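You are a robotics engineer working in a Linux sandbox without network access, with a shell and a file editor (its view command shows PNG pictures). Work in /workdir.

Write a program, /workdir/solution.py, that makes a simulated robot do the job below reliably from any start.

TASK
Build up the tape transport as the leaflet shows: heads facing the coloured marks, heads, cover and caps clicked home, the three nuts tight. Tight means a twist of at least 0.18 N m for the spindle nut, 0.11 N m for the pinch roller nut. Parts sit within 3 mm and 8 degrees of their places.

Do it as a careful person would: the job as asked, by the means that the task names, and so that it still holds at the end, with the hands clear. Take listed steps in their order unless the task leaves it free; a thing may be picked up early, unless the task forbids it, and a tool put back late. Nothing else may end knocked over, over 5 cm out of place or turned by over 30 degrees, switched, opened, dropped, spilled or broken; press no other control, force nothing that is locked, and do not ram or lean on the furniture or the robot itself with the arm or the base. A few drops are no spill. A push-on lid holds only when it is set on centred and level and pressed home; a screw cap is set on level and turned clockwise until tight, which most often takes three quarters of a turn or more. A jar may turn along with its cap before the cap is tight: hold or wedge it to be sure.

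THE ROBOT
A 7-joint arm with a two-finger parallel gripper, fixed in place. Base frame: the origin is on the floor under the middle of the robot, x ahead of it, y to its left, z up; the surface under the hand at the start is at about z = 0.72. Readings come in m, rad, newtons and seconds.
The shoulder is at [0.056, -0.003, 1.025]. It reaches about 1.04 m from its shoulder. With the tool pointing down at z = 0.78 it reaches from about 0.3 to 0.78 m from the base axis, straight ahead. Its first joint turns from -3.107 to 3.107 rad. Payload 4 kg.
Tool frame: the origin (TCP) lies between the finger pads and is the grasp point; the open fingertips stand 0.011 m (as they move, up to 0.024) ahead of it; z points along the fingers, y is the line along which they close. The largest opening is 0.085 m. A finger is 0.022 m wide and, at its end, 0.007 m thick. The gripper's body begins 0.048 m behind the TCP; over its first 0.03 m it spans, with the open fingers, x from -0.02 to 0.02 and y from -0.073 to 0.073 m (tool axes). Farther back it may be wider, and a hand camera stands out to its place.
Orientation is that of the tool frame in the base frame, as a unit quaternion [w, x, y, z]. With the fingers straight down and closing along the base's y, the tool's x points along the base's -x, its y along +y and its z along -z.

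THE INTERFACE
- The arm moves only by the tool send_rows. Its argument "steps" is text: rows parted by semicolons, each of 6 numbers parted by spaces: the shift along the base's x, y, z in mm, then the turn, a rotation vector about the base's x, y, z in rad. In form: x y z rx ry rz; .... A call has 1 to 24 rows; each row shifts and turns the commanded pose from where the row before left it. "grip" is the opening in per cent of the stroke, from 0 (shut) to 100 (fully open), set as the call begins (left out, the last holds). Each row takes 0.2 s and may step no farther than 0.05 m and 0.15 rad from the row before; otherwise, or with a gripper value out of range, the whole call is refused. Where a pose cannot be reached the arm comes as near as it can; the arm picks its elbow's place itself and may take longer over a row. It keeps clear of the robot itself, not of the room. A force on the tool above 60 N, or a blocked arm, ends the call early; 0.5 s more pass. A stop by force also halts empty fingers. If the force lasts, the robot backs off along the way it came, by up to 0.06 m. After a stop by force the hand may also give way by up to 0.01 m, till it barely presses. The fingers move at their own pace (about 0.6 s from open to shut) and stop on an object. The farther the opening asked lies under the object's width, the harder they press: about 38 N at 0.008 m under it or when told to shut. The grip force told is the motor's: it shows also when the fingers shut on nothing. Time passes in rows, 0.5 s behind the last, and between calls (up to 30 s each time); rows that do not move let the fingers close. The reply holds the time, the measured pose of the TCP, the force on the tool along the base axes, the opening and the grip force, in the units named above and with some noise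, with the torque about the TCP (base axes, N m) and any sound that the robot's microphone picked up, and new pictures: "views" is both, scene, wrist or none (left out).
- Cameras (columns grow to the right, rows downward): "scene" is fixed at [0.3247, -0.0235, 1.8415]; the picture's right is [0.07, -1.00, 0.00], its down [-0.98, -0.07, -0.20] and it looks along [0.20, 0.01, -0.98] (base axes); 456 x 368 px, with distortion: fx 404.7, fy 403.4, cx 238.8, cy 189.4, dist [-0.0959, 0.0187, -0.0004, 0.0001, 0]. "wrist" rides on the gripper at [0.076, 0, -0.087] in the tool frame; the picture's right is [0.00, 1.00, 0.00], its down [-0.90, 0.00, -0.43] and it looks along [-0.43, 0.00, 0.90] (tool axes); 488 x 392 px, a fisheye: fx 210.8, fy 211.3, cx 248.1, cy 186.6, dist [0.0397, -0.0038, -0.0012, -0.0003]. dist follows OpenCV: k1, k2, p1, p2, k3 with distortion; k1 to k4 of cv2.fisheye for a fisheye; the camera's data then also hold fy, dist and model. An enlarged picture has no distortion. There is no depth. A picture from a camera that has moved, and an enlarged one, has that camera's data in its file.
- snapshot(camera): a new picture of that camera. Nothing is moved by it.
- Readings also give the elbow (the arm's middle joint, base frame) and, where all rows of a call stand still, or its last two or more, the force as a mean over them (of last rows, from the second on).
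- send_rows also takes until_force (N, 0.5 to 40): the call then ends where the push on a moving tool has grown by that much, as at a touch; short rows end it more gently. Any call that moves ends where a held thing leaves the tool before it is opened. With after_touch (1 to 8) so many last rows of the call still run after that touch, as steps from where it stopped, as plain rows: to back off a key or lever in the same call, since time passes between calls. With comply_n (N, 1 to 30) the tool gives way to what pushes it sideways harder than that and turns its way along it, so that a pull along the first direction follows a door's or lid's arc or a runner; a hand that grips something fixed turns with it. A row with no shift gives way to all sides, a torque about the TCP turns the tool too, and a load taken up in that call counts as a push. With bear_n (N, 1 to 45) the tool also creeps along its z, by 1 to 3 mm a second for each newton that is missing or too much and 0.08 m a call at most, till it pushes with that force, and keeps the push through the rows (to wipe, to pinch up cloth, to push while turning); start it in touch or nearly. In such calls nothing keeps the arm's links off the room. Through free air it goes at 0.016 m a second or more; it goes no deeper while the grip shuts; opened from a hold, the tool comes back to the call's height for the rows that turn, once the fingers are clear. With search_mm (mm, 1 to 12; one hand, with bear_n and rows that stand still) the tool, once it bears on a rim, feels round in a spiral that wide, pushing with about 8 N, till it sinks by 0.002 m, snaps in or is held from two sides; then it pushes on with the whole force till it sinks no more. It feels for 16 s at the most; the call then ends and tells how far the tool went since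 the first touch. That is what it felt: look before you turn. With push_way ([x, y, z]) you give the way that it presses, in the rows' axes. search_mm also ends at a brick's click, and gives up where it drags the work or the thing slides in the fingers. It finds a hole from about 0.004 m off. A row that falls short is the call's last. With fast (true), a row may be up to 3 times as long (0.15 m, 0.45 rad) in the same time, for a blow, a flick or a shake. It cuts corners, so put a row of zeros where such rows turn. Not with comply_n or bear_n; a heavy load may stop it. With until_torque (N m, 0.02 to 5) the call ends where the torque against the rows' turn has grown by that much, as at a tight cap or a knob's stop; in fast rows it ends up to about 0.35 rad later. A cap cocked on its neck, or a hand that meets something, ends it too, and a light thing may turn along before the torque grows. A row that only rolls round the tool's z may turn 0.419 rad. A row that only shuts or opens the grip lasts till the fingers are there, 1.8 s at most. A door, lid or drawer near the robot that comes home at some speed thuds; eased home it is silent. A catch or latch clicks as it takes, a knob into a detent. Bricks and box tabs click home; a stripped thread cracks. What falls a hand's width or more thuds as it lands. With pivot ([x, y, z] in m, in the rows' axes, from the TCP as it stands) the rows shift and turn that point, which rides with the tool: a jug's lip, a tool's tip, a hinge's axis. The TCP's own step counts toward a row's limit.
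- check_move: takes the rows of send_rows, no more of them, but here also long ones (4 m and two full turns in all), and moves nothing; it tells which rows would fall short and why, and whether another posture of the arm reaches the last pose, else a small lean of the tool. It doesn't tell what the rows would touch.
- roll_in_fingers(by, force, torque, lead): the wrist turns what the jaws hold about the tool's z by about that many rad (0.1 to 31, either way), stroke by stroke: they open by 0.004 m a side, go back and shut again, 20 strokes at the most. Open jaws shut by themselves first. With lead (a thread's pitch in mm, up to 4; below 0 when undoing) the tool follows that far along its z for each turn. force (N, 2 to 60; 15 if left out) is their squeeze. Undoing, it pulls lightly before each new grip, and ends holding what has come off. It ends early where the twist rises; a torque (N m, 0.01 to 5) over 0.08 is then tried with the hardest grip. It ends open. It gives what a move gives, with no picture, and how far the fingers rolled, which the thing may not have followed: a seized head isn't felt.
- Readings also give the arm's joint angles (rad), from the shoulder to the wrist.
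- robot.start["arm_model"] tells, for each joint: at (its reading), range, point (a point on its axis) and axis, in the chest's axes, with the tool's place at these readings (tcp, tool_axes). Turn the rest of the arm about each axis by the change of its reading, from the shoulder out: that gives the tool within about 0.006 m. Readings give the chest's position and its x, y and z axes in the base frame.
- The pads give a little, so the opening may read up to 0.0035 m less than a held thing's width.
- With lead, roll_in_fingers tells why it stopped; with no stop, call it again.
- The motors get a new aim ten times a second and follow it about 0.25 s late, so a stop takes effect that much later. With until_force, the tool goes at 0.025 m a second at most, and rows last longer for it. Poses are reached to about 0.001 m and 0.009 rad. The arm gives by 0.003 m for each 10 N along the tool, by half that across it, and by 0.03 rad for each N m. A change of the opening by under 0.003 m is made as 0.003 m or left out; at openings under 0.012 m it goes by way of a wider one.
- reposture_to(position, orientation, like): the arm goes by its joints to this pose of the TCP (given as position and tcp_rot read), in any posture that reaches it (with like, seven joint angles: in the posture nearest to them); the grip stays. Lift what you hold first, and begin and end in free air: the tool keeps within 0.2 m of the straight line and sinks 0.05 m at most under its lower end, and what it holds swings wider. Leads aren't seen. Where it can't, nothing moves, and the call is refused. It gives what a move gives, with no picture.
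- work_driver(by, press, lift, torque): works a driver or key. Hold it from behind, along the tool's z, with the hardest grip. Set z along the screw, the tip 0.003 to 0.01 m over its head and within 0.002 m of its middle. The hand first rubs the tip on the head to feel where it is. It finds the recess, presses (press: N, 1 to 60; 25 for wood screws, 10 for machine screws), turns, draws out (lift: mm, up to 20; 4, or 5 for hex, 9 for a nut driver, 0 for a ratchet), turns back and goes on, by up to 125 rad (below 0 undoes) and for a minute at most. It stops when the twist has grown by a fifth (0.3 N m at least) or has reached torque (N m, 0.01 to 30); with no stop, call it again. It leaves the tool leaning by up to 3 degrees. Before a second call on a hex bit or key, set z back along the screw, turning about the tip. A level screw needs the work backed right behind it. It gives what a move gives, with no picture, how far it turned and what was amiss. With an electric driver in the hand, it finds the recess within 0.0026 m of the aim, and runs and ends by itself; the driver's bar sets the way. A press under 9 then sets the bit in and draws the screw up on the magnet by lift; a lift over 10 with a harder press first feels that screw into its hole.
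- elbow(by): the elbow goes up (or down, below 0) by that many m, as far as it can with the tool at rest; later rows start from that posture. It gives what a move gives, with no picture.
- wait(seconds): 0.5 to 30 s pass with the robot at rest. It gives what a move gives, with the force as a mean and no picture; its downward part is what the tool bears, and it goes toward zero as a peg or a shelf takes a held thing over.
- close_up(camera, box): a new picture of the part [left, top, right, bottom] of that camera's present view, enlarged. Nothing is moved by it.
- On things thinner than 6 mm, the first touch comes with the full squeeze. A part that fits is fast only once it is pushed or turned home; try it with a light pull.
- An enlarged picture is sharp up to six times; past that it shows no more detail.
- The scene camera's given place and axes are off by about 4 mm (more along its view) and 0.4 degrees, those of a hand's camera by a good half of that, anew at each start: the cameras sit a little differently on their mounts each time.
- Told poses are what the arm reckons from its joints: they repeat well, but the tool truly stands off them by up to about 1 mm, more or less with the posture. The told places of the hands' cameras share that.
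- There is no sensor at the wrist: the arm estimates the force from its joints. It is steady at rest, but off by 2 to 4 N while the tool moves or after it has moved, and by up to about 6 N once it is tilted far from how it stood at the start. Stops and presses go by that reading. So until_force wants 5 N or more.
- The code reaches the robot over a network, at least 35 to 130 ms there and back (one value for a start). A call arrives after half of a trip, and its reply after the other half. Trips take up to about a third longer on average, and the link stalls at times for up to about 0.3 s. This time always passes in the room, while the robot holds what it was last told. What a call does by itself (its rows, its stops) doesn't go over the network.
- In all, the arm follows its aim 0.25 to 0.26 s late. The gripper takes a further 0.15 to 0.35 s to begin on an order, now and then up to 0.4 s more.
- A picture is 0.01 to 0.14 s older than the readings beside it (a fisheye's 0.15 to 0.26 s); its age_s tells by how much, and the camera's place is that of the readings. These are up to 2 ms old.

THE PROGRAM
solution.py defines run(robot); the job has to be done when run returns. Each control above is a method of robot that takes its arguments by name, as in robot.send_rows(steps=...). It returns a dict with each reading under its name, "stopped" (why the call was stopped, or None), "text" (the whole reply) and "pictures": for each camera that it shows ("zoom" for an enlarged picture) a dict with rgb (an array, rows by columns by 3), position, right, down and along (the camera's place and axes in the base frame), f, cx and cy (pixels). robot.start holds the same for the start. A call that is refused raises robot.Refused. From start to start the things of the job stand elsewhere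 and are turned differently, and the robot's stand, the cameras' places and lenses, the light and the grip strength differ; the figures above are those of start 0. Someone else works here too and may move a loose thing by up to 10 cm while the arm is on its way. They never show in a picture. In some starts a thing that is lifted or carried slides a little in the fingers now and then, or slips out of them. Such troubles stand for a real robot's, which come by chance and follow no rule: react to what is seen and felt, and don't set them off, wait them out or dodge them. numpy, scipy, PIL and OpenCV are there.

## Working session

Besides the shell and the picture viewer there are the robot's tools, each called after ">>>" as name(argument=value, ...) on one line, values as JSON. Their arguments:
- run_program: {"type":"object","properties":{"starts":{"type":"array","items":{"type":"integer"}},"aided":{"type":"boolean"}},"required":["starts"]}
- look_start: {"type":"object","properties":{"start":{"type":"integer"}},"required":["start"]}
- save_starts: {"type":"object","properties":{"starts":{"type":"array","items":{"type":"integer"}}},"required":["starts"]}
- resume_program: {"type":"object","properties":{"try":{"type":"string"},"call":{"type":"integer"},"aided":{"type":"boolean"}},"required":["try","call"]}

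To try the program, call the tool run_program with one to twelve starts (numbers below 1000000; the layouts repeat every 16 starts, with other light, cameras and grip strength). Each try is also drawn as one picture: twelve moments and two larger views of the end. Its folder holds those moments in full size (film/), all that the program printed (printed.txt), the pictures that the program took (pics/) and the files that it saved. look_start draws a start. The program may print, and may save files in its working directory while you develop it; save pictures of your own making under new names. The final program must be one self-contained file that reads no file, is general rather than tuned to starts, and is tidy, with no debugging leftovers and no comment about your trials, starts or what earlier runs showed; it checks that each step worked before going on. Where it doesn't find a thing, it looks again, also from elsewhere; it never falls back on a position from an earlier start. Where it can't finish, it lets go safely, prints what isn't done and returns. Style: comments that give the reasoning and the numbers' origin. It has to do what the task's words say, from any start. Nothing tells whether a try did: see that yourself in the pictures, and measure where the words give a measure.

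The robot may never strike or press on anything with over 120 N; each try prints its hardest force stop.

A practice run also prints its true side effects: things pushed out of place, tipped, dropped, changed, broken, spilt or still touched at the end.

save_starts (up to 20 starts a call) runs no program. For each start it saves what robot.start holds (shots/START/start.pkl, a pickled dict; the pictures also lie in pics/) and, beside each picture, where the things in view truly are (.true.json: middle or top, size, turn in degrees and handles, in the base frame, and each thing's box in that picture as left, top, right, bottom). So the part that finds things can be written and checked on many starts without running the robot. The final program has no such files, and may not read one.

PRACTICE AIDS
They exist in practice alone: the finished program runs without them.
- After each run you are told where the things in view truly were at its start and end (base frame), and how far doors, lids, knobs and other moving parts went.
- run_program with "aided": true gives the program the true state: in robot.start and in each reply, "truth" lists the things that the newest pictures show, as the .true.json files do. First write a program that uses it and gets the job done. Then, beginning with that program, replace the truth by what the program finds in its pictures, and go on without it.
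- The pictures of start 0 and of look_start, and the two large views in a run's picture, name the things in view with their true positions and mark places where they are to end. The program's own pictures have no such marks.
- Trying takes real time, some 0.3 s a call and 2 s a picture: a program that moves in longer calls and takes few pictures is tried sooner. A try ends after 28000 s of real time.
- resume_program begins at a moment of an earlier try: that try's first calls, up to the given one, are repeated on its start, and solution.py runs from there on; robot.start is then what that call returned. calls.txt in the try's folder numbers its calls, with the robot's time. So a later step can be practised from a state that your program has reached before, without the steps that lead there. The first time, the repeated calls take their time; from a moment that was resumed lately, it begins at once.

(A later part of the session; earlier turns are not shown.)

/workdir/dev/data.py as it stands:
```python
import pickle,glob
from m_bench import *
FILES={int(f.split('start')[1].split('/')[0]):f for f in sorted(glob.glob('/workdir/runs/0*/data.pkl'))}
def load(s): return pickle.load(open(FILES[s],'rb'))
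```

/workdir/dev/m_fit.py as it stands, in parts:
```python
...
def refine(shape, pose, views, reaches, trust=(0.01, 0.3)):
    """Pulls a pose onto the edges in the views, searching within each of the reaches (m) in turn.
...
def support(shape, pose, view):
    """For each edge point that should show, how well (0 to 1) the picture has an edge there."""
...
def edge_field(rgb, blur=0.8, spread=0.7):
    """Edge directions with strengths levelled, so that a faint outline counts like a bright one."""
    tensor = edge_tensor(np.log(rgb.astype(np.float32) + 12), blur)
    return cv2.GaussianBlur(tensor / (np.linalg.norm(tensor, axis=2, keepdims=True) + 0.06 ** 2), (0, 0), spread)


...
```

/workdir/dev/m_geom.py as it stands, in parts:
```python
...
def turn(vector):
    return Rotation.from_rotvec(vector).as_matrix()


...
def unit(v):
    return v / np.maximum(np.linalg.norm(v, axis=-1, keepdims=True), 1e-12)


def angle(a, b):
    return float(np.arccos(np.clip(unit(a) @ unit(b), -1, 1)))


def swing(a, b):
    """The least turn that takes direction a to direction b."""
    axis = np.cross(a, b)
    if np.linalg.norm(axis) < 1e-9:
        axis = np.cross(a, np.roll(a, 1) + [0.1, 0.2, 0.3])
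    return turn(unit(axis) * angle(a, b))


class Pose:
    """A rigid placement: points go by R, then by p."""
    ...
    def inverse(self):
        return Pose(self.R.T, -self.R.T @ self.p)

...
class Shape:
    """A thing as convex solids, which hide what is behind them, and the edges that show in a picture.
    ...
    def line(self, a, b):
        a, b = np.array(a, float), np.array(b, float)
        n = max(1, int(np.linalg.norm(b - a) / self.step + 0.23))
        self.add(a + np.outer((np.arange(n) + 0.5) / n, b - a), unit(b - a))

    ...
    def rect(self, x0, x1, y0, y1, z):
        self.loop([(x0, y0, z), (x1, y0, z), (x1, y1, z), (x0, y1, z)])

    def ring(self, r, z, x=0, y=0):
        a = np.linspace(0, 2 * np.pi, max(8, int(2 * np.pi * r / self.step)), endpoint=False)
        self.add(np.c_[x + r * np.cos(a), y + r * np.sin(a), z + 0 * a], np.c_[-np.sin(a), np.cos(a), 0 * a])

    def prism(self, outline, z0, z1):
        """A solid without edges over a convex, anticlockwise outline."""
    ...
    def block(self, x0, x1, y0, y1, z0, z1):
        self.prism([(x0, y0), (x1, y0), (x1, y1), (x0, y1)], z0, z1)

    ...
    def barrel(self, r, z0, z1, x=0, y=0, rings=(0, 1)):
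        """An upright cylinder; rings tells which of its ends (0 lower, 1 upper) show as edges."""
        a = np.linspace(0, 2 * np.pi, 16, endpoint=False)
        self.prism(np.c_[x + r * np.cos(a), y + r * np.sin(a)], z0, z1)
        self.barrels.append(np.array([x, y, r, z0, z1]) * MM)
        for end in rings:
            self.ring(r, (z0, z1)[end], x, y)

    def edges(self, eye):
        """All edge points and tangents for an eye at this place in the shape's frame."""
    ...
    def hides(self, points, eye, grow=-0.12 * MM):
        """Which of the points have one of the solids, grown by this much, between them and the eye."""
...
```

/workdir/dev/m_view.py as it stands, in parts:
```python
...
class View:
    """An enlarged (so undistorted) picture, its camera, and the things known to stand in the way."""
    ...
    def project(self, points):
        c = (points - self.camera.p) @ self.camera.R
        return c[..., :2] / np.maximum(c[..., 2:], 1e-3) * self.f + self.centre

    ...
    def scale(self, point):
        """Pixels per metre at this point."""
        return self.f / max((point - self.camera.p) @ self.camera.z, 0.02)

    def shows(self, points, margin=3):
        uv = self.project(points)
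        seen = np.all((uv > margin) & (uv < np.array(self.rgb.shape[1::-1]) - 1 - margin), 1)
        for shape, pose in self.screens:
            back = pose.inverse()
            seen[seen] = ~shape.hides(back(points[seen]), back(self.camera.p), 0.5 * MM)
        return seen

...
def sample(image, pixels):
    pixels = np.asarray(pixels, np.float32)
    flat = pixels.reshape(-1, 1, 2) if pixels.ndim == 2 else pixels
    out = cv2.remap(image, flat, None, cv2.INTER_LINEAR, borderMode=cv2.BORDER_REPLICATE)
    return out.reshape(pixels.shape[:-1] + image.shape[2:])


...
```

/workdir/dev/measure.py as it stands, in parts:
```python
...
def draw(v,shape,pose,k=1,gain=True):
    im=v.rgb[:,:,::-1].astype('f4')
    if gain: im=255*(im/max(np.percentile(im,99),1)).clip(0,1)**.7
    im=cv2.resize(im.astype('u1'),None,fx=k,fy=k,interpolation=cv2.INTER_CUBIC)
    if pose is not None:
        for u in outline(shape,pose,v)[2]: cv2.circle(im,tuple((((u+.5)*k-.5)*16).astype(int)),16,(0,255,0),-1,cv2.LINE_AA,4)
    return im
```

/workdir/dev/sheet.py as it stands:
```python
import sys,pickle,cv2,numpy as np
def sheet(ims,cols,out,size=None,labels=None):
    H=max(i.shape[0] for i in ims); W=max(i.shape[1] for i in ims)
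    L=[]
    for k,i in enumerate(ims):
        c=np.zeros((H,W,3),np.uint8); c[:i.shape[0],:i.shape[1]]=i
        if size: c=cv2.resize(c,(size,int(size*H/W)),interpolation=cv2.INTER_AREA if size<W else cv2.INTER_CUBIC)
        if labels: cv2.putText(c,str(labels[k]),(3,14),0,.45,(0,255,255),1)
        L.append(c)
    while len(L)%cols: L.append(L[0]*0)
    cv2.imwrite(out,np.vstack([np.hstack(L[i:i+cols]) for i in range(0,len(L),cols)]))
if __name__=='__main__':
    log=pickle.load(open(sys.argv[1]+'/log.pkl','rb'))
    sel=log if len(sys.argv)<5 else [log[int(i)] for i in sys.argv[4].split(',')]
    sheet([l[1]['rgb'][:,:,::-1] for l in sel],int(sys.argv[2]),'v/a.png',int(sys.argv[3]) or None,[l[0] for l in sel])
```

View /workdir/v/a.png

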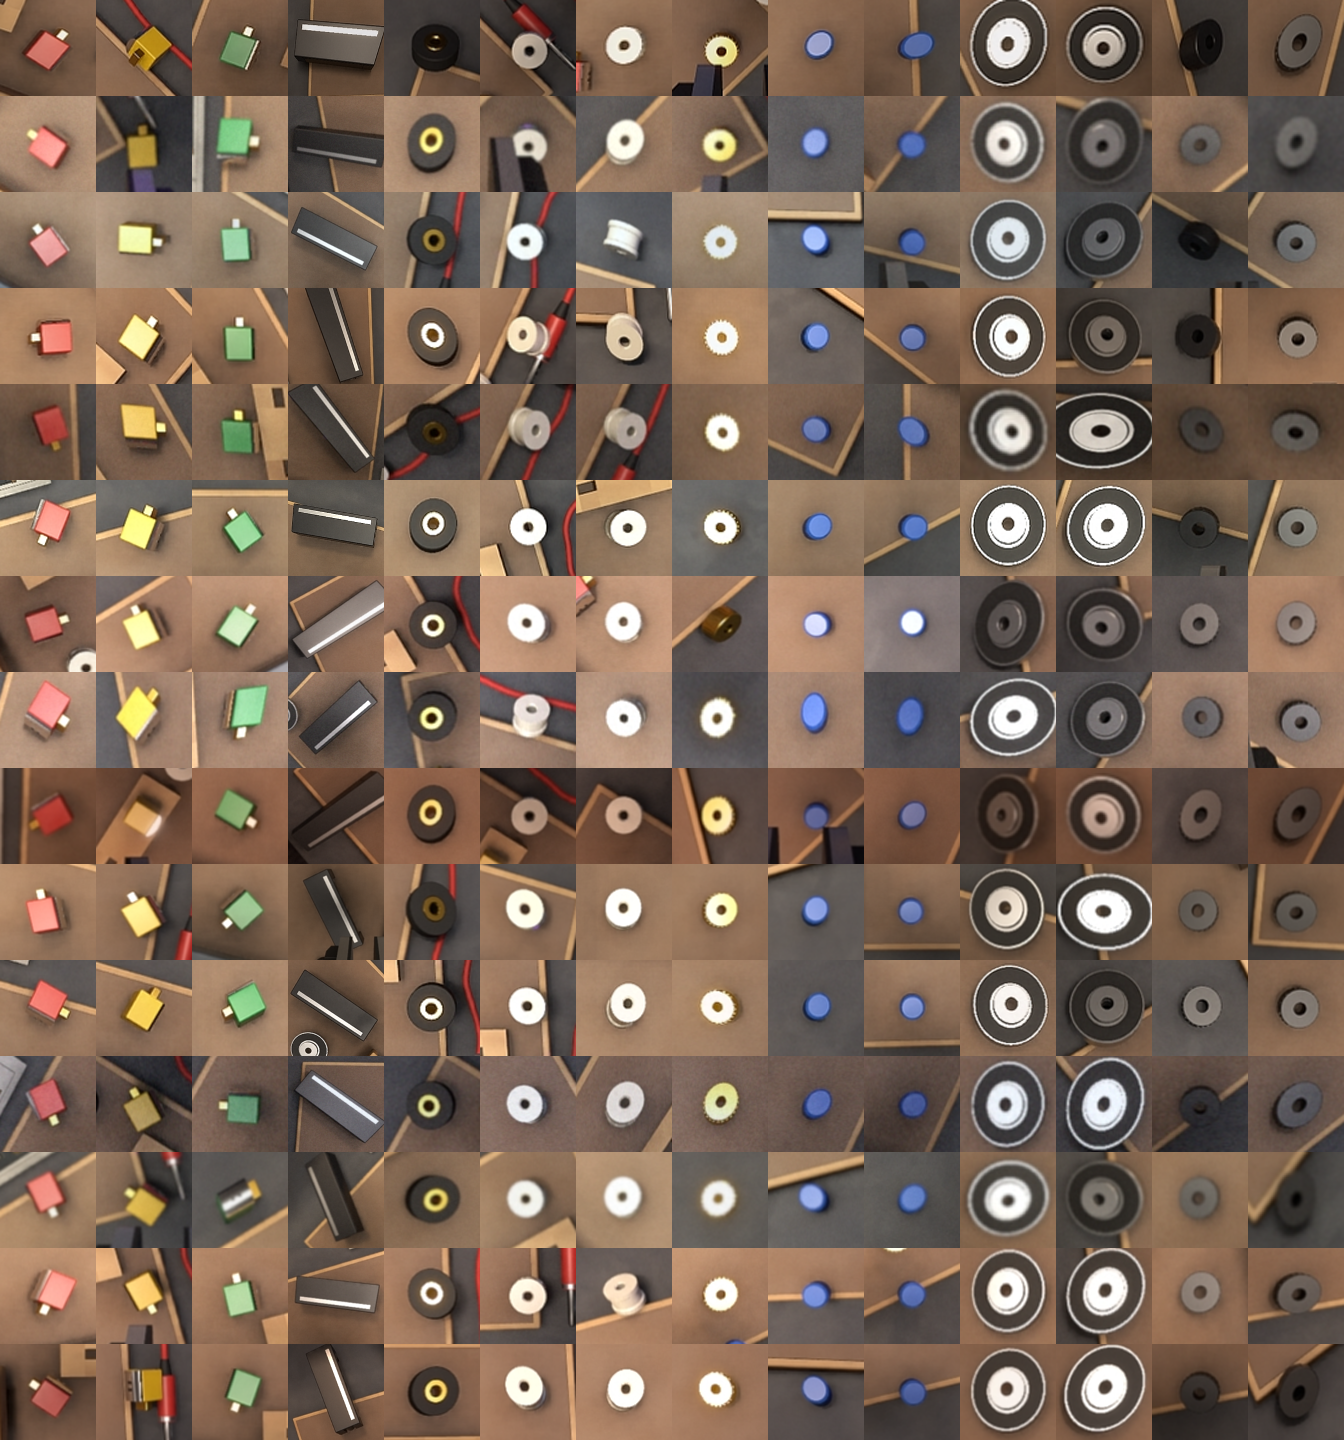

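```bash
cd /workdir/dev; cat > m_kinds.py <<'E'
from m_bench import *
from scipy import sparse


# ---------------------------------------------------------------- the loose parts
# Each part's frame is that of its fitted state: z up, origin in the middle of its underside, front towards -x.

def directions(count):
    """Directions spread evenly over the sphere."""
    z = 1 - (2 * np.arange(count) + 1) / count
    a = np.arange(count) * np.pi * (3 - 5 ** 0.5)
    return np.c_[np.sqrt(1 - z * z) * np.cos(a), np.sqrt(1 - z * z) * np.sin(a), z]


SIGHTS = directions(400)
X, Y = np.eye(3)[:2]


def circle(r, z, n=10):
    a = np.linspace(0, 2 * np.pi, n, endpoint=False)
    return np.c_[r * np.cos(a), r * np.sin(a), z + 0 * a]


def lattice(xs, ys, zs):
    return np.stack(np.meshgrid(xs, ys, zs, indexing="ij"), -1).reshape(-1, 3)


def spun(ups, count):
    """Orientations that have one of these part directions upward, each in so many turns about the vertical."""
    return np.array([turn(UP * yaw) @ swing(up, UP) for up in ups for yaw in np.arange(count) * 2 * np.pi / count])


class Kind:
    """A kind of part: its shape, points on its painted faces, and the orientations to try for it."""

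    def __init__(self, shape, paint, resting, askew):
        self.shape, self.paint = shape, np.vstack(paint) * MM
        self.resting, self.askew = resting, askew
        self.middle = (shape.points.min(0) + shape.points.max(0)) / 2
        self.radius = np.linalg.norm(shape.points - self.middle, axis=1).max()
        self.sketches = None

    def sketch(self, sights):
        """For each direction to an eye (part's frame), 72 of the edge points that show, from the middle, and their tangents."""
        if self.sketches is None:
            self.sketches = []
            for sight in SIGHTS:
                eye = self.middle + 0.25 * sight
                points, tangents = self.shape.edges(eye)
                seen = np.flatnonzero(~self.shape.hides(points, eye) & (np.abs(tangents @ sight) < 0.95))
                seen = seen[np.linspace(0, len(seen) - 1, 72).astype(int)]
                self.sketches.append((points[seen] - self.middle, tangents[seen]))
            self.sketches = np.array(self.sketches, np.float32)
        return self.sketches[np.argmax(sights @ SIGHTS.T, 1)].transpose(1, 0, 2, 3)


def round_kind(shape, paint, symmetric):
    ups = directions(330)
    return Kind(shape, paint, spun([UP], 1), np.array([swing(UP, up) for up in ups if up[2] > -0.05 or not symmetric]))


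def head_kind():
    s = Shape(1.5)
    s.box(-8, 11, -8.8, 8.8, 0, 22)
    s.box(-2.93, 2.93, -5.62, 5.62, -6.9, 0)
    arc = [(-8.6 - 3.4 * np.cos(a), -8.6 * np.sin(a)) for a in np.radians(np.linspace(-90, 90, 9))]
    s.prism([(-8, 8.6), *arc, (-8, -8.6)], 0.5, 21.5)
    for z in (0.5, 21.5):
        for a, b in zip(arc[:-1], arc[1:]):
            s.line((*a, z), (*b, z))
    paint = [lattice((-5, 1.5, 8), (-9, 9), (4, 11, 18)), lattice((11.2,), (-5, 0, 5), (4, 11, 18)),
             lattice((-5, 1.5, 8), (-5, 0, 5), (22.2,)), lattice((-5.5, 7), (-5, 0, 5), (-0.2,))]
    return Kind(s, paint, spun([Y, -Y], 36), np.vstack([spun([UP, -UP, X, -X], 36), spun(directions(150), 22)]))


def cover_kind():
    s = Shape(3)
    s.block(-19, 19, -58, 58, 18, 29)
    s.block(8, 19, -58, 58, 0, 18)
    s.rect(-19, 19, -58, 58, 28.6)
    s.rect(-13.9, -8.8, -50, 50, 29)
    s.line((-19, -44, 18), (-19, 44, 18))
    s.line((19, -58, 0), (19, 58, 0))
    for side in (-1, 1):
        s.box(-19, -8, *sorted((side * 44, side * 58)), 0, 26)
        s.barrel(6, 0, 18, 0, side * 50.5, rings=(0,))
        s.line((19, side * 58, 0), (19, side * 58, 26))
    paint = [lattice((-3, 6, 14), np.linspace(-50, 50, 5), (29.2,)), lattice((-19.2, 19.2), np.linspace(-50, 50, 5), (23,))]
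    tilted = [unit(UP + a * X + b * Y) for a in (-0.25, 0, 0.25) for b in (-0.13, 0, 0.13)]
    return Kind(s, paint, spun([UP], 72), spun(tilted + [-UP, X, -X], 72))


def guide_roller_kind():
    s = Shape(1.5)
    s.barrel(12.5, 0, 3)
    s.barrel(11, 3, 13, rings=())
    s.barrel(12.5, 13, 16)
    for z in (0, 16):
        s.ring(4.0, z)
    return round_kind(s, [circle(8.5, -0.2), circle(8.5, 16.2), circle(11.2, 8)], True)


def pinch_roller_kind():
    s = Shape(1.5)
    s.barrel(17, 0.7, 14.8)
    for z in (0, 15.7):
        s.ring(8, z)
        s.ring(4.35, z)
    return round_kind(s, [circle(12.5, 0.5), circle(12.5, 15), circle(17.2, 8)], True)


def nut_kind(radius, bore):
    s = Shape(1.5)
    s.barrel(radius, 0, 13, rings=())
    for z in (0, 13):
        s.ring(radius - 0.4, z)
        s.ring(bore, z)
    return round_kind(s, [circle(0.65 * radius, -0.2), circle(0.65 * radius, 13.2), circle(radius + 0.2, 6.5, 20)], True)


def cap_kind():
    s = Shape(1.5)
    s.barrel(9, 0, 10.3)
    s.barrel(7.5, 10.3, 12, rings=(1,))
    s.ring(3.3, 0)
    return round_kind(s, [circle(6.5, -0.2), circle(4, 12.2), circle(9.2, 5)], False)


def reel_table_kind():
    s = Shape(2)
    s.barrel(27, 0, 10)
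    s.ring(26.25, 10.6)
    s.ring(14.75, 10.6)
    s.barrel(13, 10, 16, rings=(1,))
    for z in (0, 16):
        s.ring(4.3, z)
    return round_kind(s, [circle(20.5, 10.7, 16)], False)


HEAD, COVER, GUIDE_ROLLER, PINCH_ROLLER = head_kind(), cover_kind(), guide_roller_kind(), pinch_roller_kind()
PINCH_NUT, SPINDLE_NUT, CAP, REEL_TABLE = nut_kind(11.5, 3.5), nut_kind(14, 4.35), cap_kind(), reel_table_kind()


# ---------------------------------------------------------------- finding parts in pictures

def enclosure(view, frame, spots):
    """How fully (0 to 1) each spot (in the frame) is ringed by edges 5 to 20 mm away, as a small part's middle is."""
    eye, level = frame.inverse()(view.camera.p), spots[..., 2].mean()
    xs, ys = (eye[k] + np.arange(-300, 301) * MM for k in (0, 1))
    rgb = sample(view.rgb, view.project(frame(np.stack(np.broadcast_arrays(xs[:, None], ys[None, :], level), -1))))
    field = cv2.resize(edge_field(rgb, 1.0, 1.2), (301, 301), interpolation=cv2.INTER_AREA)
    around = []
    for a in np.arange(12) * np.pi / 6:
        spoke = np.zeros((21, 21), np.uint8)
        ends = [tuple(np.round(10 + r * np.array([np.cos(a), np.sin(a)])).astype(int).tolist()) for r in (2.5, 10)]
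        around.append(cv2.dilate(field @ np.float32([np.cos(2 * a), np.sin(2 * a)]), cv2.line(spoke, *ends, 1)))
    weakest = np.sort(around, 0)[1:7].mean(0)
    on_level = (spots - eye)[..., 1::-1] * (eye[2] - level) / (eye[2] - spots[..., 2:])
    return sample(np.pad(weakest, 1), on_level / (2 * MM) + 151)


def search(kind, turns, point, reach, floor, views, count=2):
    """The likeliest poses of a part whose middle is within reach of the point and whose lowest point is in the floor's range.

    Every orientation's outline is slid over every view at once, as a sparse matrix times the view's shifted edge fields.
    """
    cell = max(1.3 * MM, kind.radius / 14)
    steps = np.arange(-np.ceil(reach / cell), np.ceil(reach / cell) + 1) * cell
    under = -((kind.shape.points[::3] - kind.middle) @ turns[:, 2].T).min(0)
    heights = np.arange(floor[0] + under.min(), floor[1] + under.max() + cell, 1.5 * cell)
    point = np.r_[point[:2], heights.mean()]
    shifts = lattice(steps, steps, heights - point[2])
    half, fine = int(1.15 * kind.radius / cell) + 1, max(2, round(cell / (0.9 * MM)))
    total = 0
    for view in views:
        distance, sight = np.linalg.norm(view.camera.p - point), unit(view.camera.p - point)
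        right = unit(np.cross(view.camera.R[:, 1], -sight))
        axes = np.c_[right, np.cross(right, sight), sight]

        def flatten(points):
            local = points @ axes
            return local[..., :2] / (1 - local[..., 2:] / distance) / cell

        slides = np.round(flatten(shifts)).astype(int)
        slide = np.abs(slides).max()
        ticks = np.arange(-(half + slide) * fine, (half + slide) * fine + 1) * cell / fine
        rgb = sample(view.rgb, view.project(point + ticks[None, :, None] * axes[:, 0] + ticks[:, None, None] * axes[:, 1]))
        field = edge_field(rgb, 0.9, 0.55 * fine)[::fine, ::fine]
        shifted = np.lib.stride_tricks.sliding_window_view(field, (2 * slide + 1,) * 2, (0, 1)).reshape(-1, (2 * slide + 1) ** 2)
        points, tangents = kind.sketch(sight @ turns) @ turns.transpose(0, 2, 1)
        column, row = np.clip(np.round(flatten(points)).astype(int) + half, 0, 2 * half).transpose(2, 0, 1)
        u, v = unit(tangents @ axes[:, :2]).transpose(2, 0, 1)
        index = 2 * (row * (2 * half + 1) + column)
        outlines = sparse.csr_matrix((np.stack([v * v - u * u, -2 * u * v], 2).astype(np.float32).ravel(),
                                      np.stack([index, index + 1], 2).ravel(), np.arange(len(turns) + 1) * 2 * u.shape[1]),
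                                     (len(turns), len(shifted)))
        total = total + (outlines @ shifted)[:, (slides[:, 1] + slide) * (2 * slide + 1) + slides[:, 0] + slide] / u.shape[1]
    lowest = heights[None, :] - under[:, None]
    total = total.reshape(len(turns), -1, len(heights)) - 9 * ((lowest < floor[0] - cell) | (lowest > floor[1] + cell))[:, None]
    total = total.reshape(len(turns), -1)
    best, found = total.max(1) / len(views), []
    for _ in range(min(count, len(turns))):
        i = np.argmax(best)
        found.append((best[i], Pose(turns[i], point + shifts[np.argmax(total[i])] - turns[i] @ kind.middle)))
        best[np.einsum("nij,ij->n", turns, turns[i]) > 1 + 2 * np.cos(0.5)] = -9
    return found
E
cat > t_cand.py <<'E'
import sys,time
from data import *
from m_kinds import *
def ground(x,y):
    return np.where((abs(x)<107*MM)&(abs(y)<160*MM),0,np.where((abs(x-40*MM)<160*MM)&(abs(y)<380*MM),BOARD_LEVEL,DESK_LEVEL))*MM
def cands(d):
    xs,ys=np.arange(-360,260,2)*MM,np.arange(-520,520,2)*MM
    x,y=np.meshgrid(xs,ys,indexing='ij'); spots=np.dstack([x,y,ground(x,y)+10*MM]); acc=0;W=0
    for v in d['ov']:
        e=enclosure(v,d['deck'],spots); P=d['deck'](spots[::3,::3]); 
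        seen=v.shows(P.reshape(-1,3),20).reshape(P.shape[:2])&(unit(v.camera.p-P)[...,2]>.75)
        w=cv2.resize(cv2.erode(seen.astype('f4'),np.ones((5,5))),x.shape[::-1])
        acc=acc+e*w; W=W+w
    m=cv2.GaussianBlur(acc/(W+.3),(0,0),1.5)
    pk=np.argwhere((m==cv2.dilate(m,np.ones((15,15))))&(m>.1)); pk=pk[np.argsort(-m[tuple(pk.T)])]
    return m,W,spots[tuple(pk.T)],m[tuple(pk.T)]
if __name__=='__main__':
  ims=[]
  for s in FILES:
    d=load(s); t=time.time(); m,W,S,val=cands(d); off=~((abs(S[:,0])<.107)&(abs(S[:,1])<.16)); S=d['deck'](S[off]); val=val[off]; out=[]
    for tr,_ in d['close']:
        e=np.linalg.norm((S-tr['centre'])[:,:2],axis=1); i=e.argmin()
        if 'cover' not in tr['name']: out.append((round(float(val[i]),2),int(i),round(e[i]*1000),tr['name']))
    print(s,len(S),round(time.time()-t,1),sorted(out)[:2],'far',[o for o in out if o[2]>7])
    if s in (0,28,19,25): ims.append(cv2.applyColorMap((m*400).clip(0,255).astype('u1')[::-1,::-1],cv2.COLORMAP_INFERNO))
  ims.append(cv2.applyColorMap((W*50).clip(0,255).astype('u1')[::-1,::-1],cv2.COLORMAP_INFERNO))
  from sheet import sheet; sheet(ims,3,'/workdir/v/a.png')
E
python t_cand.py
```

```text
1 40 0.9 [(0.21, 23, 99, 'reel table'), (0.41, 10, 2, 'play head')] far [(0.6, 3, 43, 'erase head'), (0.21, 23, 99, 'reel table')]
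0 39 0.9 [(0.31, 11, 59, 'guide roller'), (0.34, 9, 5, 'play head')] far [(0.31, 11, 59, 'guide roller'), (0.42, 7, 10, 'pinch roller'), (0.5, 5, 99, 'roller cap'), (0.65, 0, 121, 'reel table')]
10 42 0.8 [(0.32, 15, 63, 'record head'), (0.43, 11, 4, 'play head')] far [(0.32, 15, 63, 'record head')]
11 34 0.8 [(0.46, 10, 6, 'play head'), (0.47, 9, 2, 'record head')] far [(0.56, 7, 79, 'roller cap'), (0.62, 3, 67, 'erase head')]
14 41 0.9 [(0.15, 32, 32, 'record head'), (0.16, 30, 32, 'pinch roller')] far [(0.16, 30, 32, 'pinch roller'), (0.15, 32, 32, 'record head'), (0.26, 16, 9, 'play head'), (0.62, 3, 76, 'reel table')]
7 40 0.8 [(0.16, 30, 33, 'record head'), (0.32, 10, 39, 'guide roller')] far [(0.16, 30, 33, 'record head'), (0.58, 4, 123, 'pinch roller nut'), (0.58, 4, 54, 'roller cap'), (0.32, 10, 39, 'guide roller')]
8 37 0.8 [(0.13, 31, 67, 'record head'), (0.22, 14, 88, 'roller cap')] far [(0.13, 31, 67, 'record head'), (0.22, 14, 88, 'roller cap'), (0.32, 8, 100, 'guide roller'), (0.42, 6, 97, 'roller cap'), (0.61, 1, 42, 'erase head'), (0.48, 4, 184, 'spindle nut')]
18 33 0.9 [(0.17, 25, 13, 'record head'), (0.2, 20, 105, 'roller cap')] far [(0.33, 7, 72, 'guide roller'), (0.2, 20, 105, 'roller cap'), (0.17, 25, 13, 'record head'), (0.34, 6, 45, 'play head'), (0.52, 5, 91, 'pinch roller nut'), (0.34, 6, 135, 'erase head'), (0.58, 3, 67, 'spindle nut')]
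19 38 0.9 [(0.13, 33, 28, 'roller cap'), (0.24, 16, 95, 'reel table')] far [(0.13, 33, 28, 'roller cap'), (0.24, 16, 95, 'reel table')]
20 36 0.8 [(0.14, 33, 87, 'reel table'), (0.46, 10, 4, 'play head')] far [(0.46, 10, 98, 'erase head'), (0.14, 33, 87, 'reel table')]
22 37 0.8 [(0.14, 32, 15, 'record head'), (0.23, 21, 88, 'pinch roller nut')] far [(0.35, 6, 10, 'pinch roller'), (0.23, 21, 88, 'pinch roller nut'), (0.14, 32, 15, 'record head'), (0.59, 2, 133, 'roller cap'), (0.33, 8, 58, 'guide roller'), (0.33, 7, 71, 'play head'), (0.33, 9, 11, 'spindle nut')]
25 55 0.9 [(0.4, 12, 5, 'erase head'), (0.41, 11, 8, 'guide roller')] far [(0.41, 11, 8, 'guide roller')]
28 35 0.9 [(0.25, 10, 93, 'reel table'), (0.34, 8, 60, 'pinch roller')] far [(0.35, 7, 70, 'roller cap'), (0.34, 8, 60, 'pinch roller'), (0.56, 4, 67, 'pinch roller nut'), (0.6, 2, 92, 'reel table'), (0.25, 10, 93, 'reel table')]
29 35 0.9 [(0.15, 32, 15, 'guide roller'), (0.35, 10, 13, 'record head')] far [(0.35, 10, 13, 'record head'), (0.62, 3, 68, 'roller cap'), (0.15, 32, 15, 'guide roller')]
31 29 0.9 [(0.35, 10, 42, 'erase head'), (0.39, 9, 7, 'record head')] far [(0.64, 2, 65, 'pinch roller nut'), (0.56, 6, 80, 'roller cap'), (0.35, 10, 42, 'erase head')]
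numpy/_core/_methods.py:134: RuntimeWarning: overflow encountered in reduce
  ret = umr_sum(arr, axis, dtype, out, keepdims, where=where)
/workdir/dev/t_cand.py:13: RuntimeWarning: invalid value encountered in multiply
  acc=acc+e*w; W=W+w
/workdir/dev/t_cand.py:25: RuntimeWarning: invalid value encountered in cast
  if s in (0,28,19,25): ims.append(cv2.applyColorMap((m*400).clip(0,255).astype('u1')[::-1,::-1],cv2.COLORMAP_INFERNO))
```

View /workdir/v/a.png

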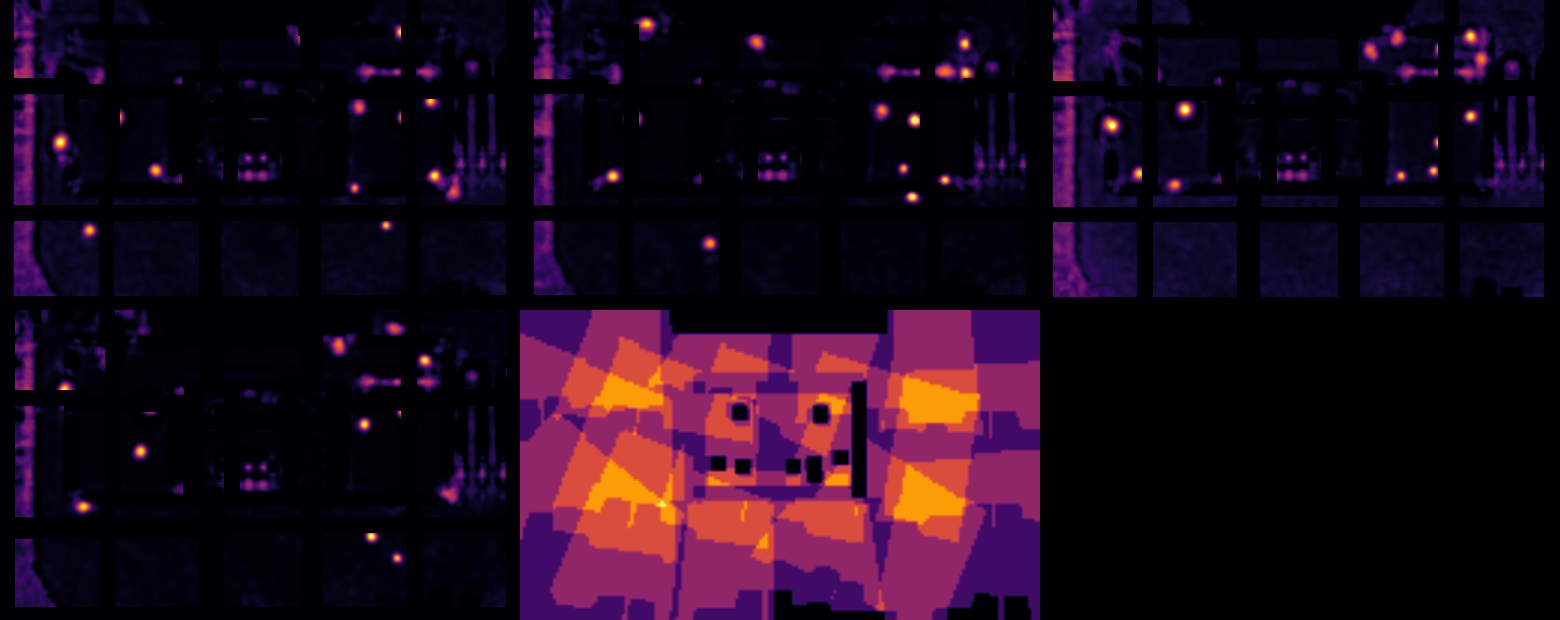

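```bash
cd /workdir/dev; python - <<'E'
s=open('m_kinds.py').read()
s=s.replace("cv2.line(spoke, *ends, 1)))","cv2.line(spoke, *ends, 1),\n                                 borderType=cv2.BORDER_REPLICATE))")
open('m_kinds.py','w').write(s)
E
python t_cand.py
```

```text
1 66 0.9 [(0.41, 12, 2, 'play head'), (0.47, 11, 6, 'record head')] far []
0 69 0.9 [(0.41, 12, 3, 'record head'), (0.42, 11, 4, 'erase head')] far []
10 72 0.8 [(0.43, 12, 4, 'play head'), (0.44, 11, 0, 'guide roller')] far []
11 67 0.8 [(0.46, 12, 6, 'play head'), (0.47, 11, 2, 'record head')] far []
14 79 0.8 [(0.43, 12, 4, 'play head'), (0.5, 10, 3, 'record head')] far []
7 73 0.8 [(0.4, 12, 4, 'erase head'), (0.43, 11, 4, 'record head')] far []
8 70 0.8 [(0.41, 12, 3, 'erase head'), (0.42, 11, 4, 'play head')] far []
18 69 0.8 [(0.41, 12, 6, 'erase head'), (0.43, 11, 4, 'record head')] far []
19 61 0.8 [(0.45, 12, 7, 'record head'), (0.47, 10, 4, 'play head')] far []
20 63 0.8 [(0.44, 12, 2, 'erase head'), (0.46, 11, 4, 'play head')] far []
22 73 0.8 [(0.41, 12, 4, 'erase head'), (0.44, 11, 4, 'play head')] far []
25 88 0.8 [(0.4, 12, 5, 'erase head'), (0.42, 11, 4, 'play head')] far []
28 68 0.8 [(0.35, 12, 2, 'record head'), (0.39, 11, 2, 'play head')] far []
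29 62 0.8 [(0.4, 12, 5, 'play head'), (0.45, 11, 4, 'erase head')] far []
31 64 0.8 [(0.39, 12, 7, 'record head'), (0.42, 11, 5, 'erase head')] far []
```

```bash
cd /workdir/dev; cat > t_class.py <<'E'
import sys,time,pickle
from t_cand import *
from measure import draw
from sheet import sheet
K={'head':HEAD,'pinch roller':PINCH_ROLLER,'guide roller':GUIDE_ROLLER,'pinch roller nut':PINCH_NUT,'roller cap':CAP,'reel table':REEL_TABLE,'spindle nut':SPINDLE_NUT,'head cover':COVER}
def kn(n): return 'head' if n.endswith(' head') else n
def fit(kind,point,views,reach,floor,sets=None):
    out=[]
    for turns in sets or (kind.resting,kind.askew):
        for c,pose in search(kind,turns,point,reach,floor,views,2):
            pose=refine(kind.shape,pose,views,np.array([2.5,2,1.5,1,1,.7])*MM,(.003,.15))
            out.append((np.concatenate([support(kind.shape,pose,v) for v in views]).mean(),c,pose))
    return sorted(out,key=lambda o:-o[0])
def tone(kind,pose,v):
    P=kind.paint[~kind.shape.hides(kind.paint,pose.inverse()(v.camera.p))]; P=pose(P); P=P[v.shows(P)]
    return sample(v.rgb,v.project(P)).astype(float) if len(P) else np.zeros((0,3))
if __name__=='__main__':
  mode=sys.argv[1]; res=[]
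  for s in list(FILES)[int(sys.argv[2])::2]:
    d=load(s); t0=time.time()
    pl=d['deck'](np.array([[x,y,1] for x in (-10,0,10,60,80) for y in (-20,0,20)])*MM)
    white=np.median(np.vstack([sample(v.rgb,v.project(pl))[v.shows(pl)] for v in d['ov'] if v.shows(pl).any()]),0)
    for tr,cv in d['close']:
        p=np.array(tr['centre'])+np.random.randn(3)*.002
        ring=p+circle(20,0,8)*MM*[1,1,0]+[0,0,.004]
        views=cv if mode=='c' else sorted([v for v in d['ov'] if v.shows(ring).sum()>=7],key=lambda v:np.linalg.norm(v.camera.p-p))[:4]
        if not views: print('noview',s,tr['name']); continue
        fl=d['deck'].p[2]+np.array([DESK_LEVEL,BOARD_LEVEL+3])*MM; row={}
        for n,k in K.items():
            if (n=='head cover')!=(tr['name']=='head cover'): continue
            o=fit(k,p,views,.009,fl); row[n]=(o,[tone(k,o[0][2],v)/white for v in views])
        k=kn(tr['name']); pose=row[k][0][0][2]; v=views[0]; r=K[k].radius*1.4*v.scale(p); u=v.project(p)
        v2=View(dict(rgb=cv2.warpAffine(v.rgb,np.array([[60/r,0,60-u[0]*60/r],[0,60/r,60-u[1]*60/r]]),(120,120),flags=cv2.INTER_CUBIC),f=v.f*60/r,cx=(v.centre[0]-u[0])*60/r+60,cy=(v.centre[1]-u[1])*60/r+60),v.camera)
        res.append((s,tr,len(views),row,draw(v2,K[k].shape,pose)))
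    print(s,round(time.time()-t0))
  pickle.dump(res,open(f'/tmp/class_{mode}{sys.argv[2]}.pkl','wb'))
E
cat > t_class2.py <<'E'
from t_class import *
res=sum([pickle.load(open(f'/tmp/class_{sys.argv[1]}{i}.pkl','rb')) for i in (0,1)],[])
for n in K:
    R=[r for r in res if kn(r[1]['name'])==n]
    own=np.array([r[3][n][0][0][0] for r in R]); oth=np.array([max([o[0][0][0] for m,o in r[3].items() if m!=n]+[0]) for r in R])
    err=np.array([np.linalg.norm(r[3][n][0][0][2](K[n].middle)-r[1]['centre']) for r in R])*1000
    tl=np.array([np.degrees(angle(r[3][n][0][0][2].z,UP)) for r in R]); tt=np.array([r[1]['tilt'] for r in R]); te=abs(tl-tt)
    if 'nut' in n or 'roller' in n and 'cap' not in n: te=np.minimum(te,abs(180-tl-tt))
    print(n,'own',np.percentile(own,[0,10,50]).round(2),'margin',np.sort(own-oth)[:3].round(2),'err',np.percentile(err,[50,90,100]).round(1),'tilt',np.sort(te)[-4:].round(),'nv',np.bincount([r[2] for r in R]))
worst=sorted(res,key=lambda r:r[3][kn(r[1]['name'])][0][0][0]-.3*(r[1]['tilt']%90>5))[:44]
sheet([r[4] for r in worst],11,'/workdir/v/a.png',None,[f"{r[0]} {r[3][kn(r[1]['name'])][0][0][0]:.2f} {r[2]}" for r in worst])
E
export OMP_NUM_THREADS=1 OPENBLAS_NUM_THREADS=1; (python t_class.py s 0 & python t_class.py s 1; wait) | tr '\n' ';'; python t_class2.py s
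```

```text
0 14;11 15;7 14;18 17;20 11;25 15;29 13;1 16;10 13;14 17;8 12;19 15;22 13;28 14;31 13;head own [0.43 0.47 0.57] margin [-0.23 -0.11  0.02] err [ 1.7  9.3 20.6] tilt [75. 84. 87. 89.] nv [ 0  2 17 15 11]
pinch roller own [0.51 0.55 0.64] margin [0.06 0.12 0.13] err [1.1 2.4 3.6] tilt [2. 2. 2. 2.] nv [0 0 5 8 2]
guide roller own [0.37 0.49 0.62] margin [-0.2   0.01  0.02] err [1.3 3.1 4.1] tilt [ 7. 10. 10. 13.] nv [ 0  1  8 13  8]
pinch roller nut own [0.62 0.71 0.74] margin [0.17 0.19 0.25] err [1.4 2.6 3.6] tilt [3. 4. 6. 6.] nv [0 0 3 9 3]
roller cap own [0.49 0.54 0.59] margin [0.09 0.11 0.14] err [1.3 2.1 3.3] tilt [  5.  10.  17. 176.] nv [ 0  0  6 14 10]
reel table own [0.41 0.46 0.55] margin [-0.08 -0.08 -0.07] err [2.3 6.4 7.5] tilt [175. 176. 177. 178.] nv [ 0  0 10 11  9]
spindle nut own [0.55 0.6  0.66] margin [-0.11 -0.    0.  ] err [1.6 2.8 8.7] tilt [ 7.  8.  8. 10.] nv [ 0  1  5 13 11]
head cover own [0.39 0.48 0.62] margin [0.39 0.46 0.51] err [ 4.1  7.3 13.9] tilt [ 5. 81. 94. 95.] nv [0 1 4 7 3]
```

View /workdir/v/a.png

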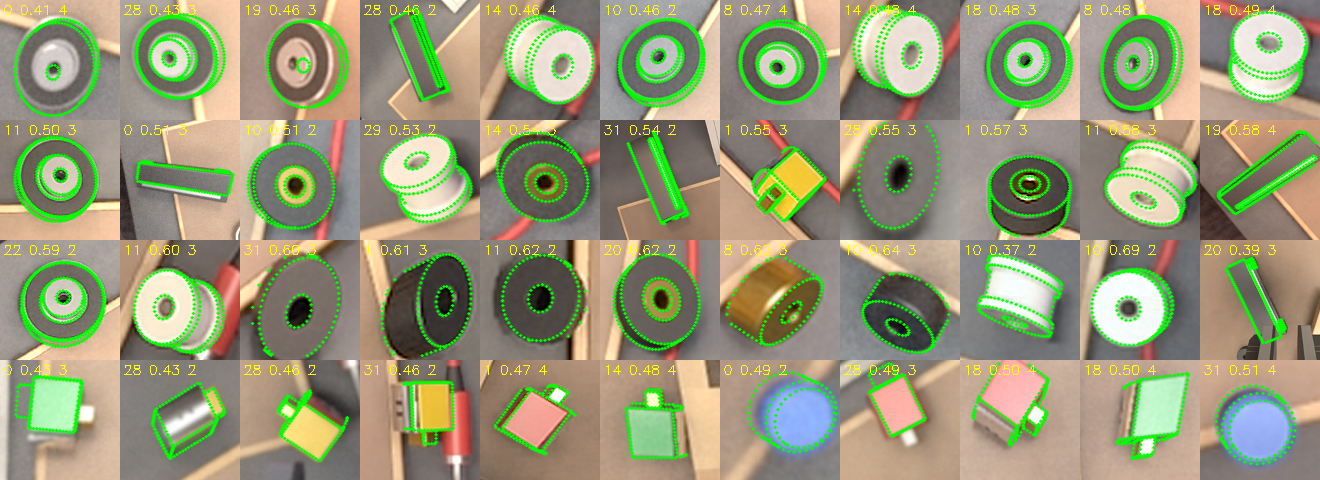

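```bash
cd /workdir/dev; python - <<'E'
s=open('t_class.py').read()
s=s.replace("out.append((np.concatenate([support(kind.shape,pose,v) for v in views]).mean(),c,pose))","S=np.concatenate([support(kind.shape,pose,v) for v in views]); out.append(((S-.25).sum()*kind.shape.step/len(views),c,pose,S.mean()))")
s=s.replace("search(kind,turns,point,reach,floor,views,2)","search(kind,turns,point,reach,floor,views,3)")
open('t_class.py','w').write(s)
s=open('t_class2.py').read()
s=s.replace(".round(2),'margin',np.sort(own-oth)[:3].round(2)",".round(),'margin',np.sort(own-oth)[:3].round()")
s=s.replace("key=lambda r:r[3][kn(r[1]['name'])][0][0][0]-.3*(r[1]['tilt']%90>5))[:44]","key=lambda r:-np.linalg.norm(r[3][kn(r[1]['name'])][0][0][2](K[kn(r[1]['name'])].middle)-r[1]['centre'])/K[kn(r[1]['name'])].radius**.5)[:33]").replace("[0][0][0]:.2f}","[0][0][0]:.0f}")
open('t_class2.py','w').write(s)
E
export OMP_NUM_THREADS=1 OPENBLAS_NUM_THREADS=1; for m in s c; do (python t_class.py $m 0 & python t_class.py $m 1; wait) >/dev/null; python t_class2.py $m; cp ../v/a.png ../v/$m.png; done; python -c "
import cv2,numpy as np; cv2.imwrite('../v/a.png',np.vstack([cv2.imread('../v/s.png'),cv2.imread('../v/c.png')]))"
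```

```text
head own [30. 46. 61.] margin [-50. -40. -20.] err [ 1.7  4.  20.2] tilt [ 5.  7. 72. 84.] nv [ 0  2 16 15 12]
pinch roller own [ 65.  78. 103.] margin [35. 43. 59.] err [1.2 2.3 3.6] tilt [2. 2. 2. 3.] nv [0 0 4 9 2]
guide roller own [43. 62. 89.] margin [-6.  5. 12.] err [1.4 3.  3.8] tilt [ 9. 11. 13. 13.] nv [ 0  1  7 13  9]
pinch roller nut own [45. 50. 54.] margin [-21.  -5.   0.] err [1.4 2.6 3.4] tilt [3. 3. 5. 6.] nv [0 0 3 8 4]
roller cap own [34. 43. 51.] margin [-1. 12. 16.] err [1.3 2.5 3.1] tilt [ 5.  9. 10. 17.] nv [ 0  0  7 13 10]
reel table own [107. 118. 170.] margin [57. 65. 72.] err [1.7 3.2 5.7] tilt [6. 6. 6. 8.] nv [ 0  0  7 14  9]
spindle nut own [44. 49. 57.] margin [-46. -42. -36.] err [1.5 2.6 3.2] tilt [6. 7. 9. 9.] nv [ 0  0  5 12 13]
head cover own [109. 130. 220.] margin [109. 125. 139.] err [ 3.   9.1 13.4] tilt [ 3.  3.  7. 12.] nv [0 1 4 7 3]
head own [-32.  68.  81.] margin [-32.  32.  37.] err [ 1.4  2.2 17.3] tilt [ 2.  3.  3. 24.] nv [ 0  0  0 45]
pinch roller own [ 80. 101. 125.] margin [70. 87. 92.] err [1.3 2.2 3.1] tilt [1. 1. 1. 1.] nv [ 0  0  0 15]
guide roller own [ 75.  88. 112.] margin [52. 53. 57.] err [1.2 2.1 2.6] tilt [1. 1. 1. 1.] nv [ 0  0  0 30]
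pinch roller nut own [50. 59. 66.] margin [13. 21. 22.] err [1.5 1.7 3. ] tilt [3. 3. 3. 5.] nv [ 0  0  0 15]
roller cap own [55. 73. 87.] margin [51. 51. 59.] err [1.1 1.7 2.6] tilt [1. 1. 1. 2.] nv [ 0  0  0 30]
reel table own [117. 150. 173.] margin [84. 88. 88.] err [1.3 2.2 3.2] tilt [3. 3. 3. 3.] nv [ 0  0  0 30]
spindle nut own [63. 68. 75.] margin [22. 29. 33.] err [1.6 2.1 3.2] tilt [2. 2. 2. 6.] nv [ 0  0  0 30]
head cover own [ 31.  49. 210.] margin [31. 46. 55.] err [ 2.1  4.3 11.3] tilt [2. 4. 4. 9.] nv [ 0  0  0 15]
```

View /workdir/v/a.png

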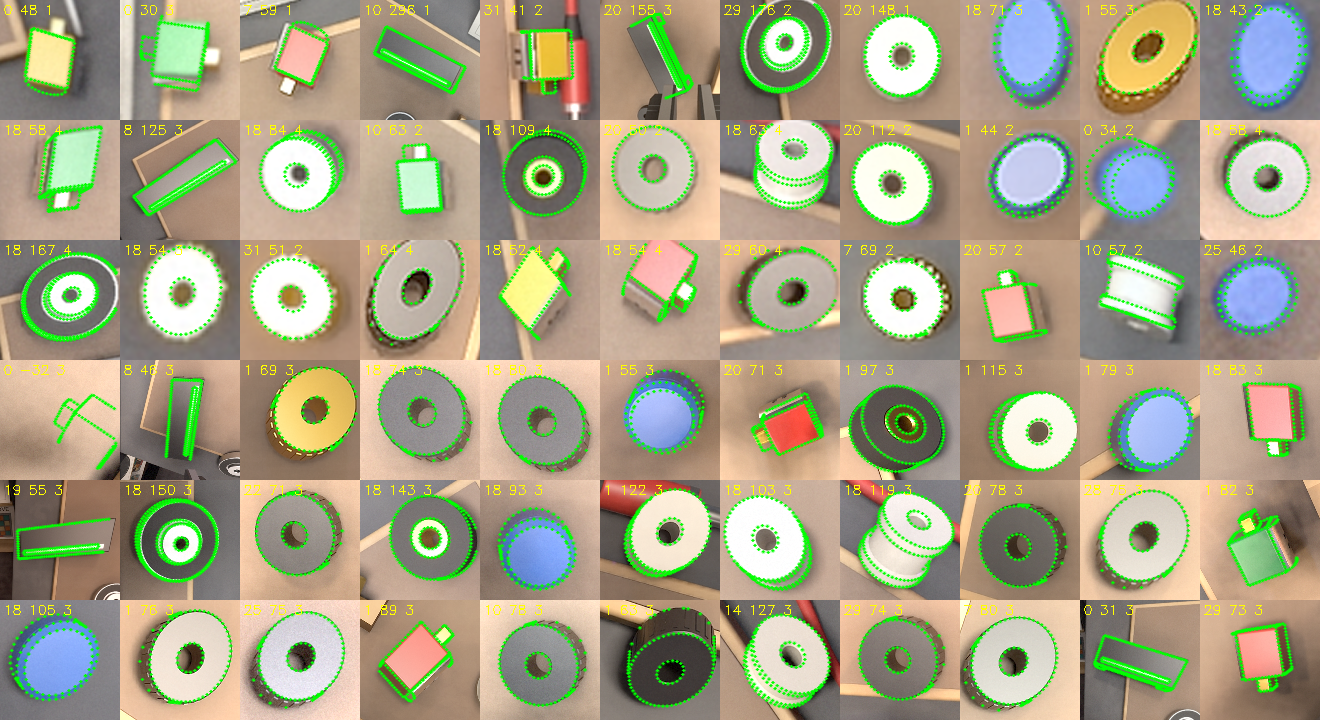

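```bash
cd /workdir/dev; cat > t_col.py <<'E'
from t_class import *
for m in 'sc':
  res=sum([pickle.load(open(f'/tmp/class_{m}{i}.pkl','rb')) for i in (0,1)],[])
  for n in ['erase head','record head','play head','roller cap','guide roller','pinch roller nut','spindle nut','pinch roller','head cover','reel table']:
    F=[];M=[]
    for r in res:
        if r[1]['name']!=n or r[3][kn(n)][0][0][0]<0: continue
        c=np.log(np.vstack(r[3][kn(n)][1])+.05); ch=np.c_[(c[:,0]-c[:,1]),(c[:,0]+c[:,1])/2-c[:,2]]; sat=np.linalg.norm(ch,axis=1)
        top=np.median(ch[sat>=np.percentile(sat,50)],0)
        F.append((*top,*np.percentile(c.mean(1),[25,75]))); M.append(r[3][kn(n)][0][0][3])
    F=np.array(F); print(m,n.ljust(17),'  '.join('%.2f %.2f %.2f |'%tuple(np.percentile(F[:,k],[0,50,100])) for k in range(4)),np.percentile(M,[0,50]).round(2))
E
python t_col.py
```

```text
s erase head        0.72 0.81 1.08 |  0.47 0.63 0.83 |  -1.14 -0.96 -0.21 |  -0.78 -0.09 0.08 | [0.46 0.54]
s record head       0.19 0.31 0.38 |  0.76 1.21 1.78 |  -1.13 -0.76 -0.30 |  -0.49 0.06 0.24 | [0.44 0.6 ]
s play head         -0.55 -0.36 0.04 |  0.24 0.43 0.46 |  -1.15 -0.91 -0.46 |  -0.72 -0.14 -0.01 | [0.39 0.56]
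s roller cap        -0.44 -0.27 -0.18 |  -0.78 -0.58 -0.44 |  -1.04 -0.59 -0.26 |  -0.20 0.01 0.29 | [0.49 0.58]
s guide roller      -0.01 0.07 0.10 |  -0.01 0.14 0.21 |  -0.33 0.32 0.55 |  0.03 0.46 0.59 | [0.42 0.61]
s pinch roller nut  0.26 0.32 0.48 |  0.71 1.02 1.15 |  -1.50 -0.80 -0.47 |  -0.99 0.22 0.53 | [0.62 0.73]
s spindle nut       0.08 0.24 0.33 |  0.11 0.33 0.49 |  -1.95 -1.44 -0.75 |  -1.51 -0.62 -0.30 | [0.56 0.65]
s pinch roller      0.09 0.20 0.28 |  0.11 0.26 0.34 |  -1.57 -1.07 -0.84 |  -1.40 -0.78 -0.58 | [0.51 0.64]
s head cover        0.09 0.15 0.21 |  0.13 0.20 0.29 |  -1.47 -1.03 -0.78 |  -0.93 -0.52 -0.28 | [0.43 0.59]
s reel table        0.08 0.10 0.17 |  0.11 0.16 0.24 |  -1.52 -1.09 -0.83 |  -1.31 -0.87 -0.69 | [0.42 0.53]
c erase head        0.57 0.84 0.99 |  0.54 0.64 0.70 |  -1.41 -1.01 -0.79 |  -0.94 -0.12 -0.04 | [0.56 0.64]
c record head       0.07 0.26 0.33 |  0.90 1.18 1.74 |  -1.25 -0.97 -0.72 |  -0.48 -0.04 0.12 | [0.5  0.67]
c play head         -0.50 -0.35 0.04 |  0.25 0.30 0.49 |  -1.37 -1.07 -0.82 |  -0.86 -0.17 0.07 | [0.52 0.65]
c roller cap        -0.34 -0.25 -0.19 |  -0.69 -0.60 -0.47 |  -1.19 -0.91 -0.55 |  -0.35 -0.08 0.09 | [0.6  0.81]
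c guide roller      0.05 0.10 0.14 |  0.12 0.18 0.25 |  -0.92 -0.08 0.39 |  -0.36 0.41 0.65 | [0.57 0.72]
c pinch roller nut  0.26 0.29 0.44 |  0.68 1.04 1.08 |  -1.78 -1.20 -0.77 |  -1.22 0.08 0.39 | [0.69 0.83]
c spindle nut       0.08 0.26 0.33 |  0.10 0.37 0.50 |  -2.06 -1.50 -1.27 |  -1.42 -0.84 -0.63 | [0.68 0.77]
c pinch roller      0.10 0.19 0.26 |  0.10 0.22 0.34 |  -2.11 -1.60 -1.18 |  -1.39 -0.97 -0.73 | [0.57 0.73]
c head cover        0.10 0.15 0.18 |  0.12 0.20 0.25 |  -1.46 -1.20 -0.97 |  -0.90 -0.59 -0.36 | [0.29 0.6 ]
c reel table        0.08 0.10 0.16 |  0.11 0.15 0.24 |  -1.65 -1.21 -0.92 |  -1.35 -0.89 -0.63 | [0.44 0.53]
```

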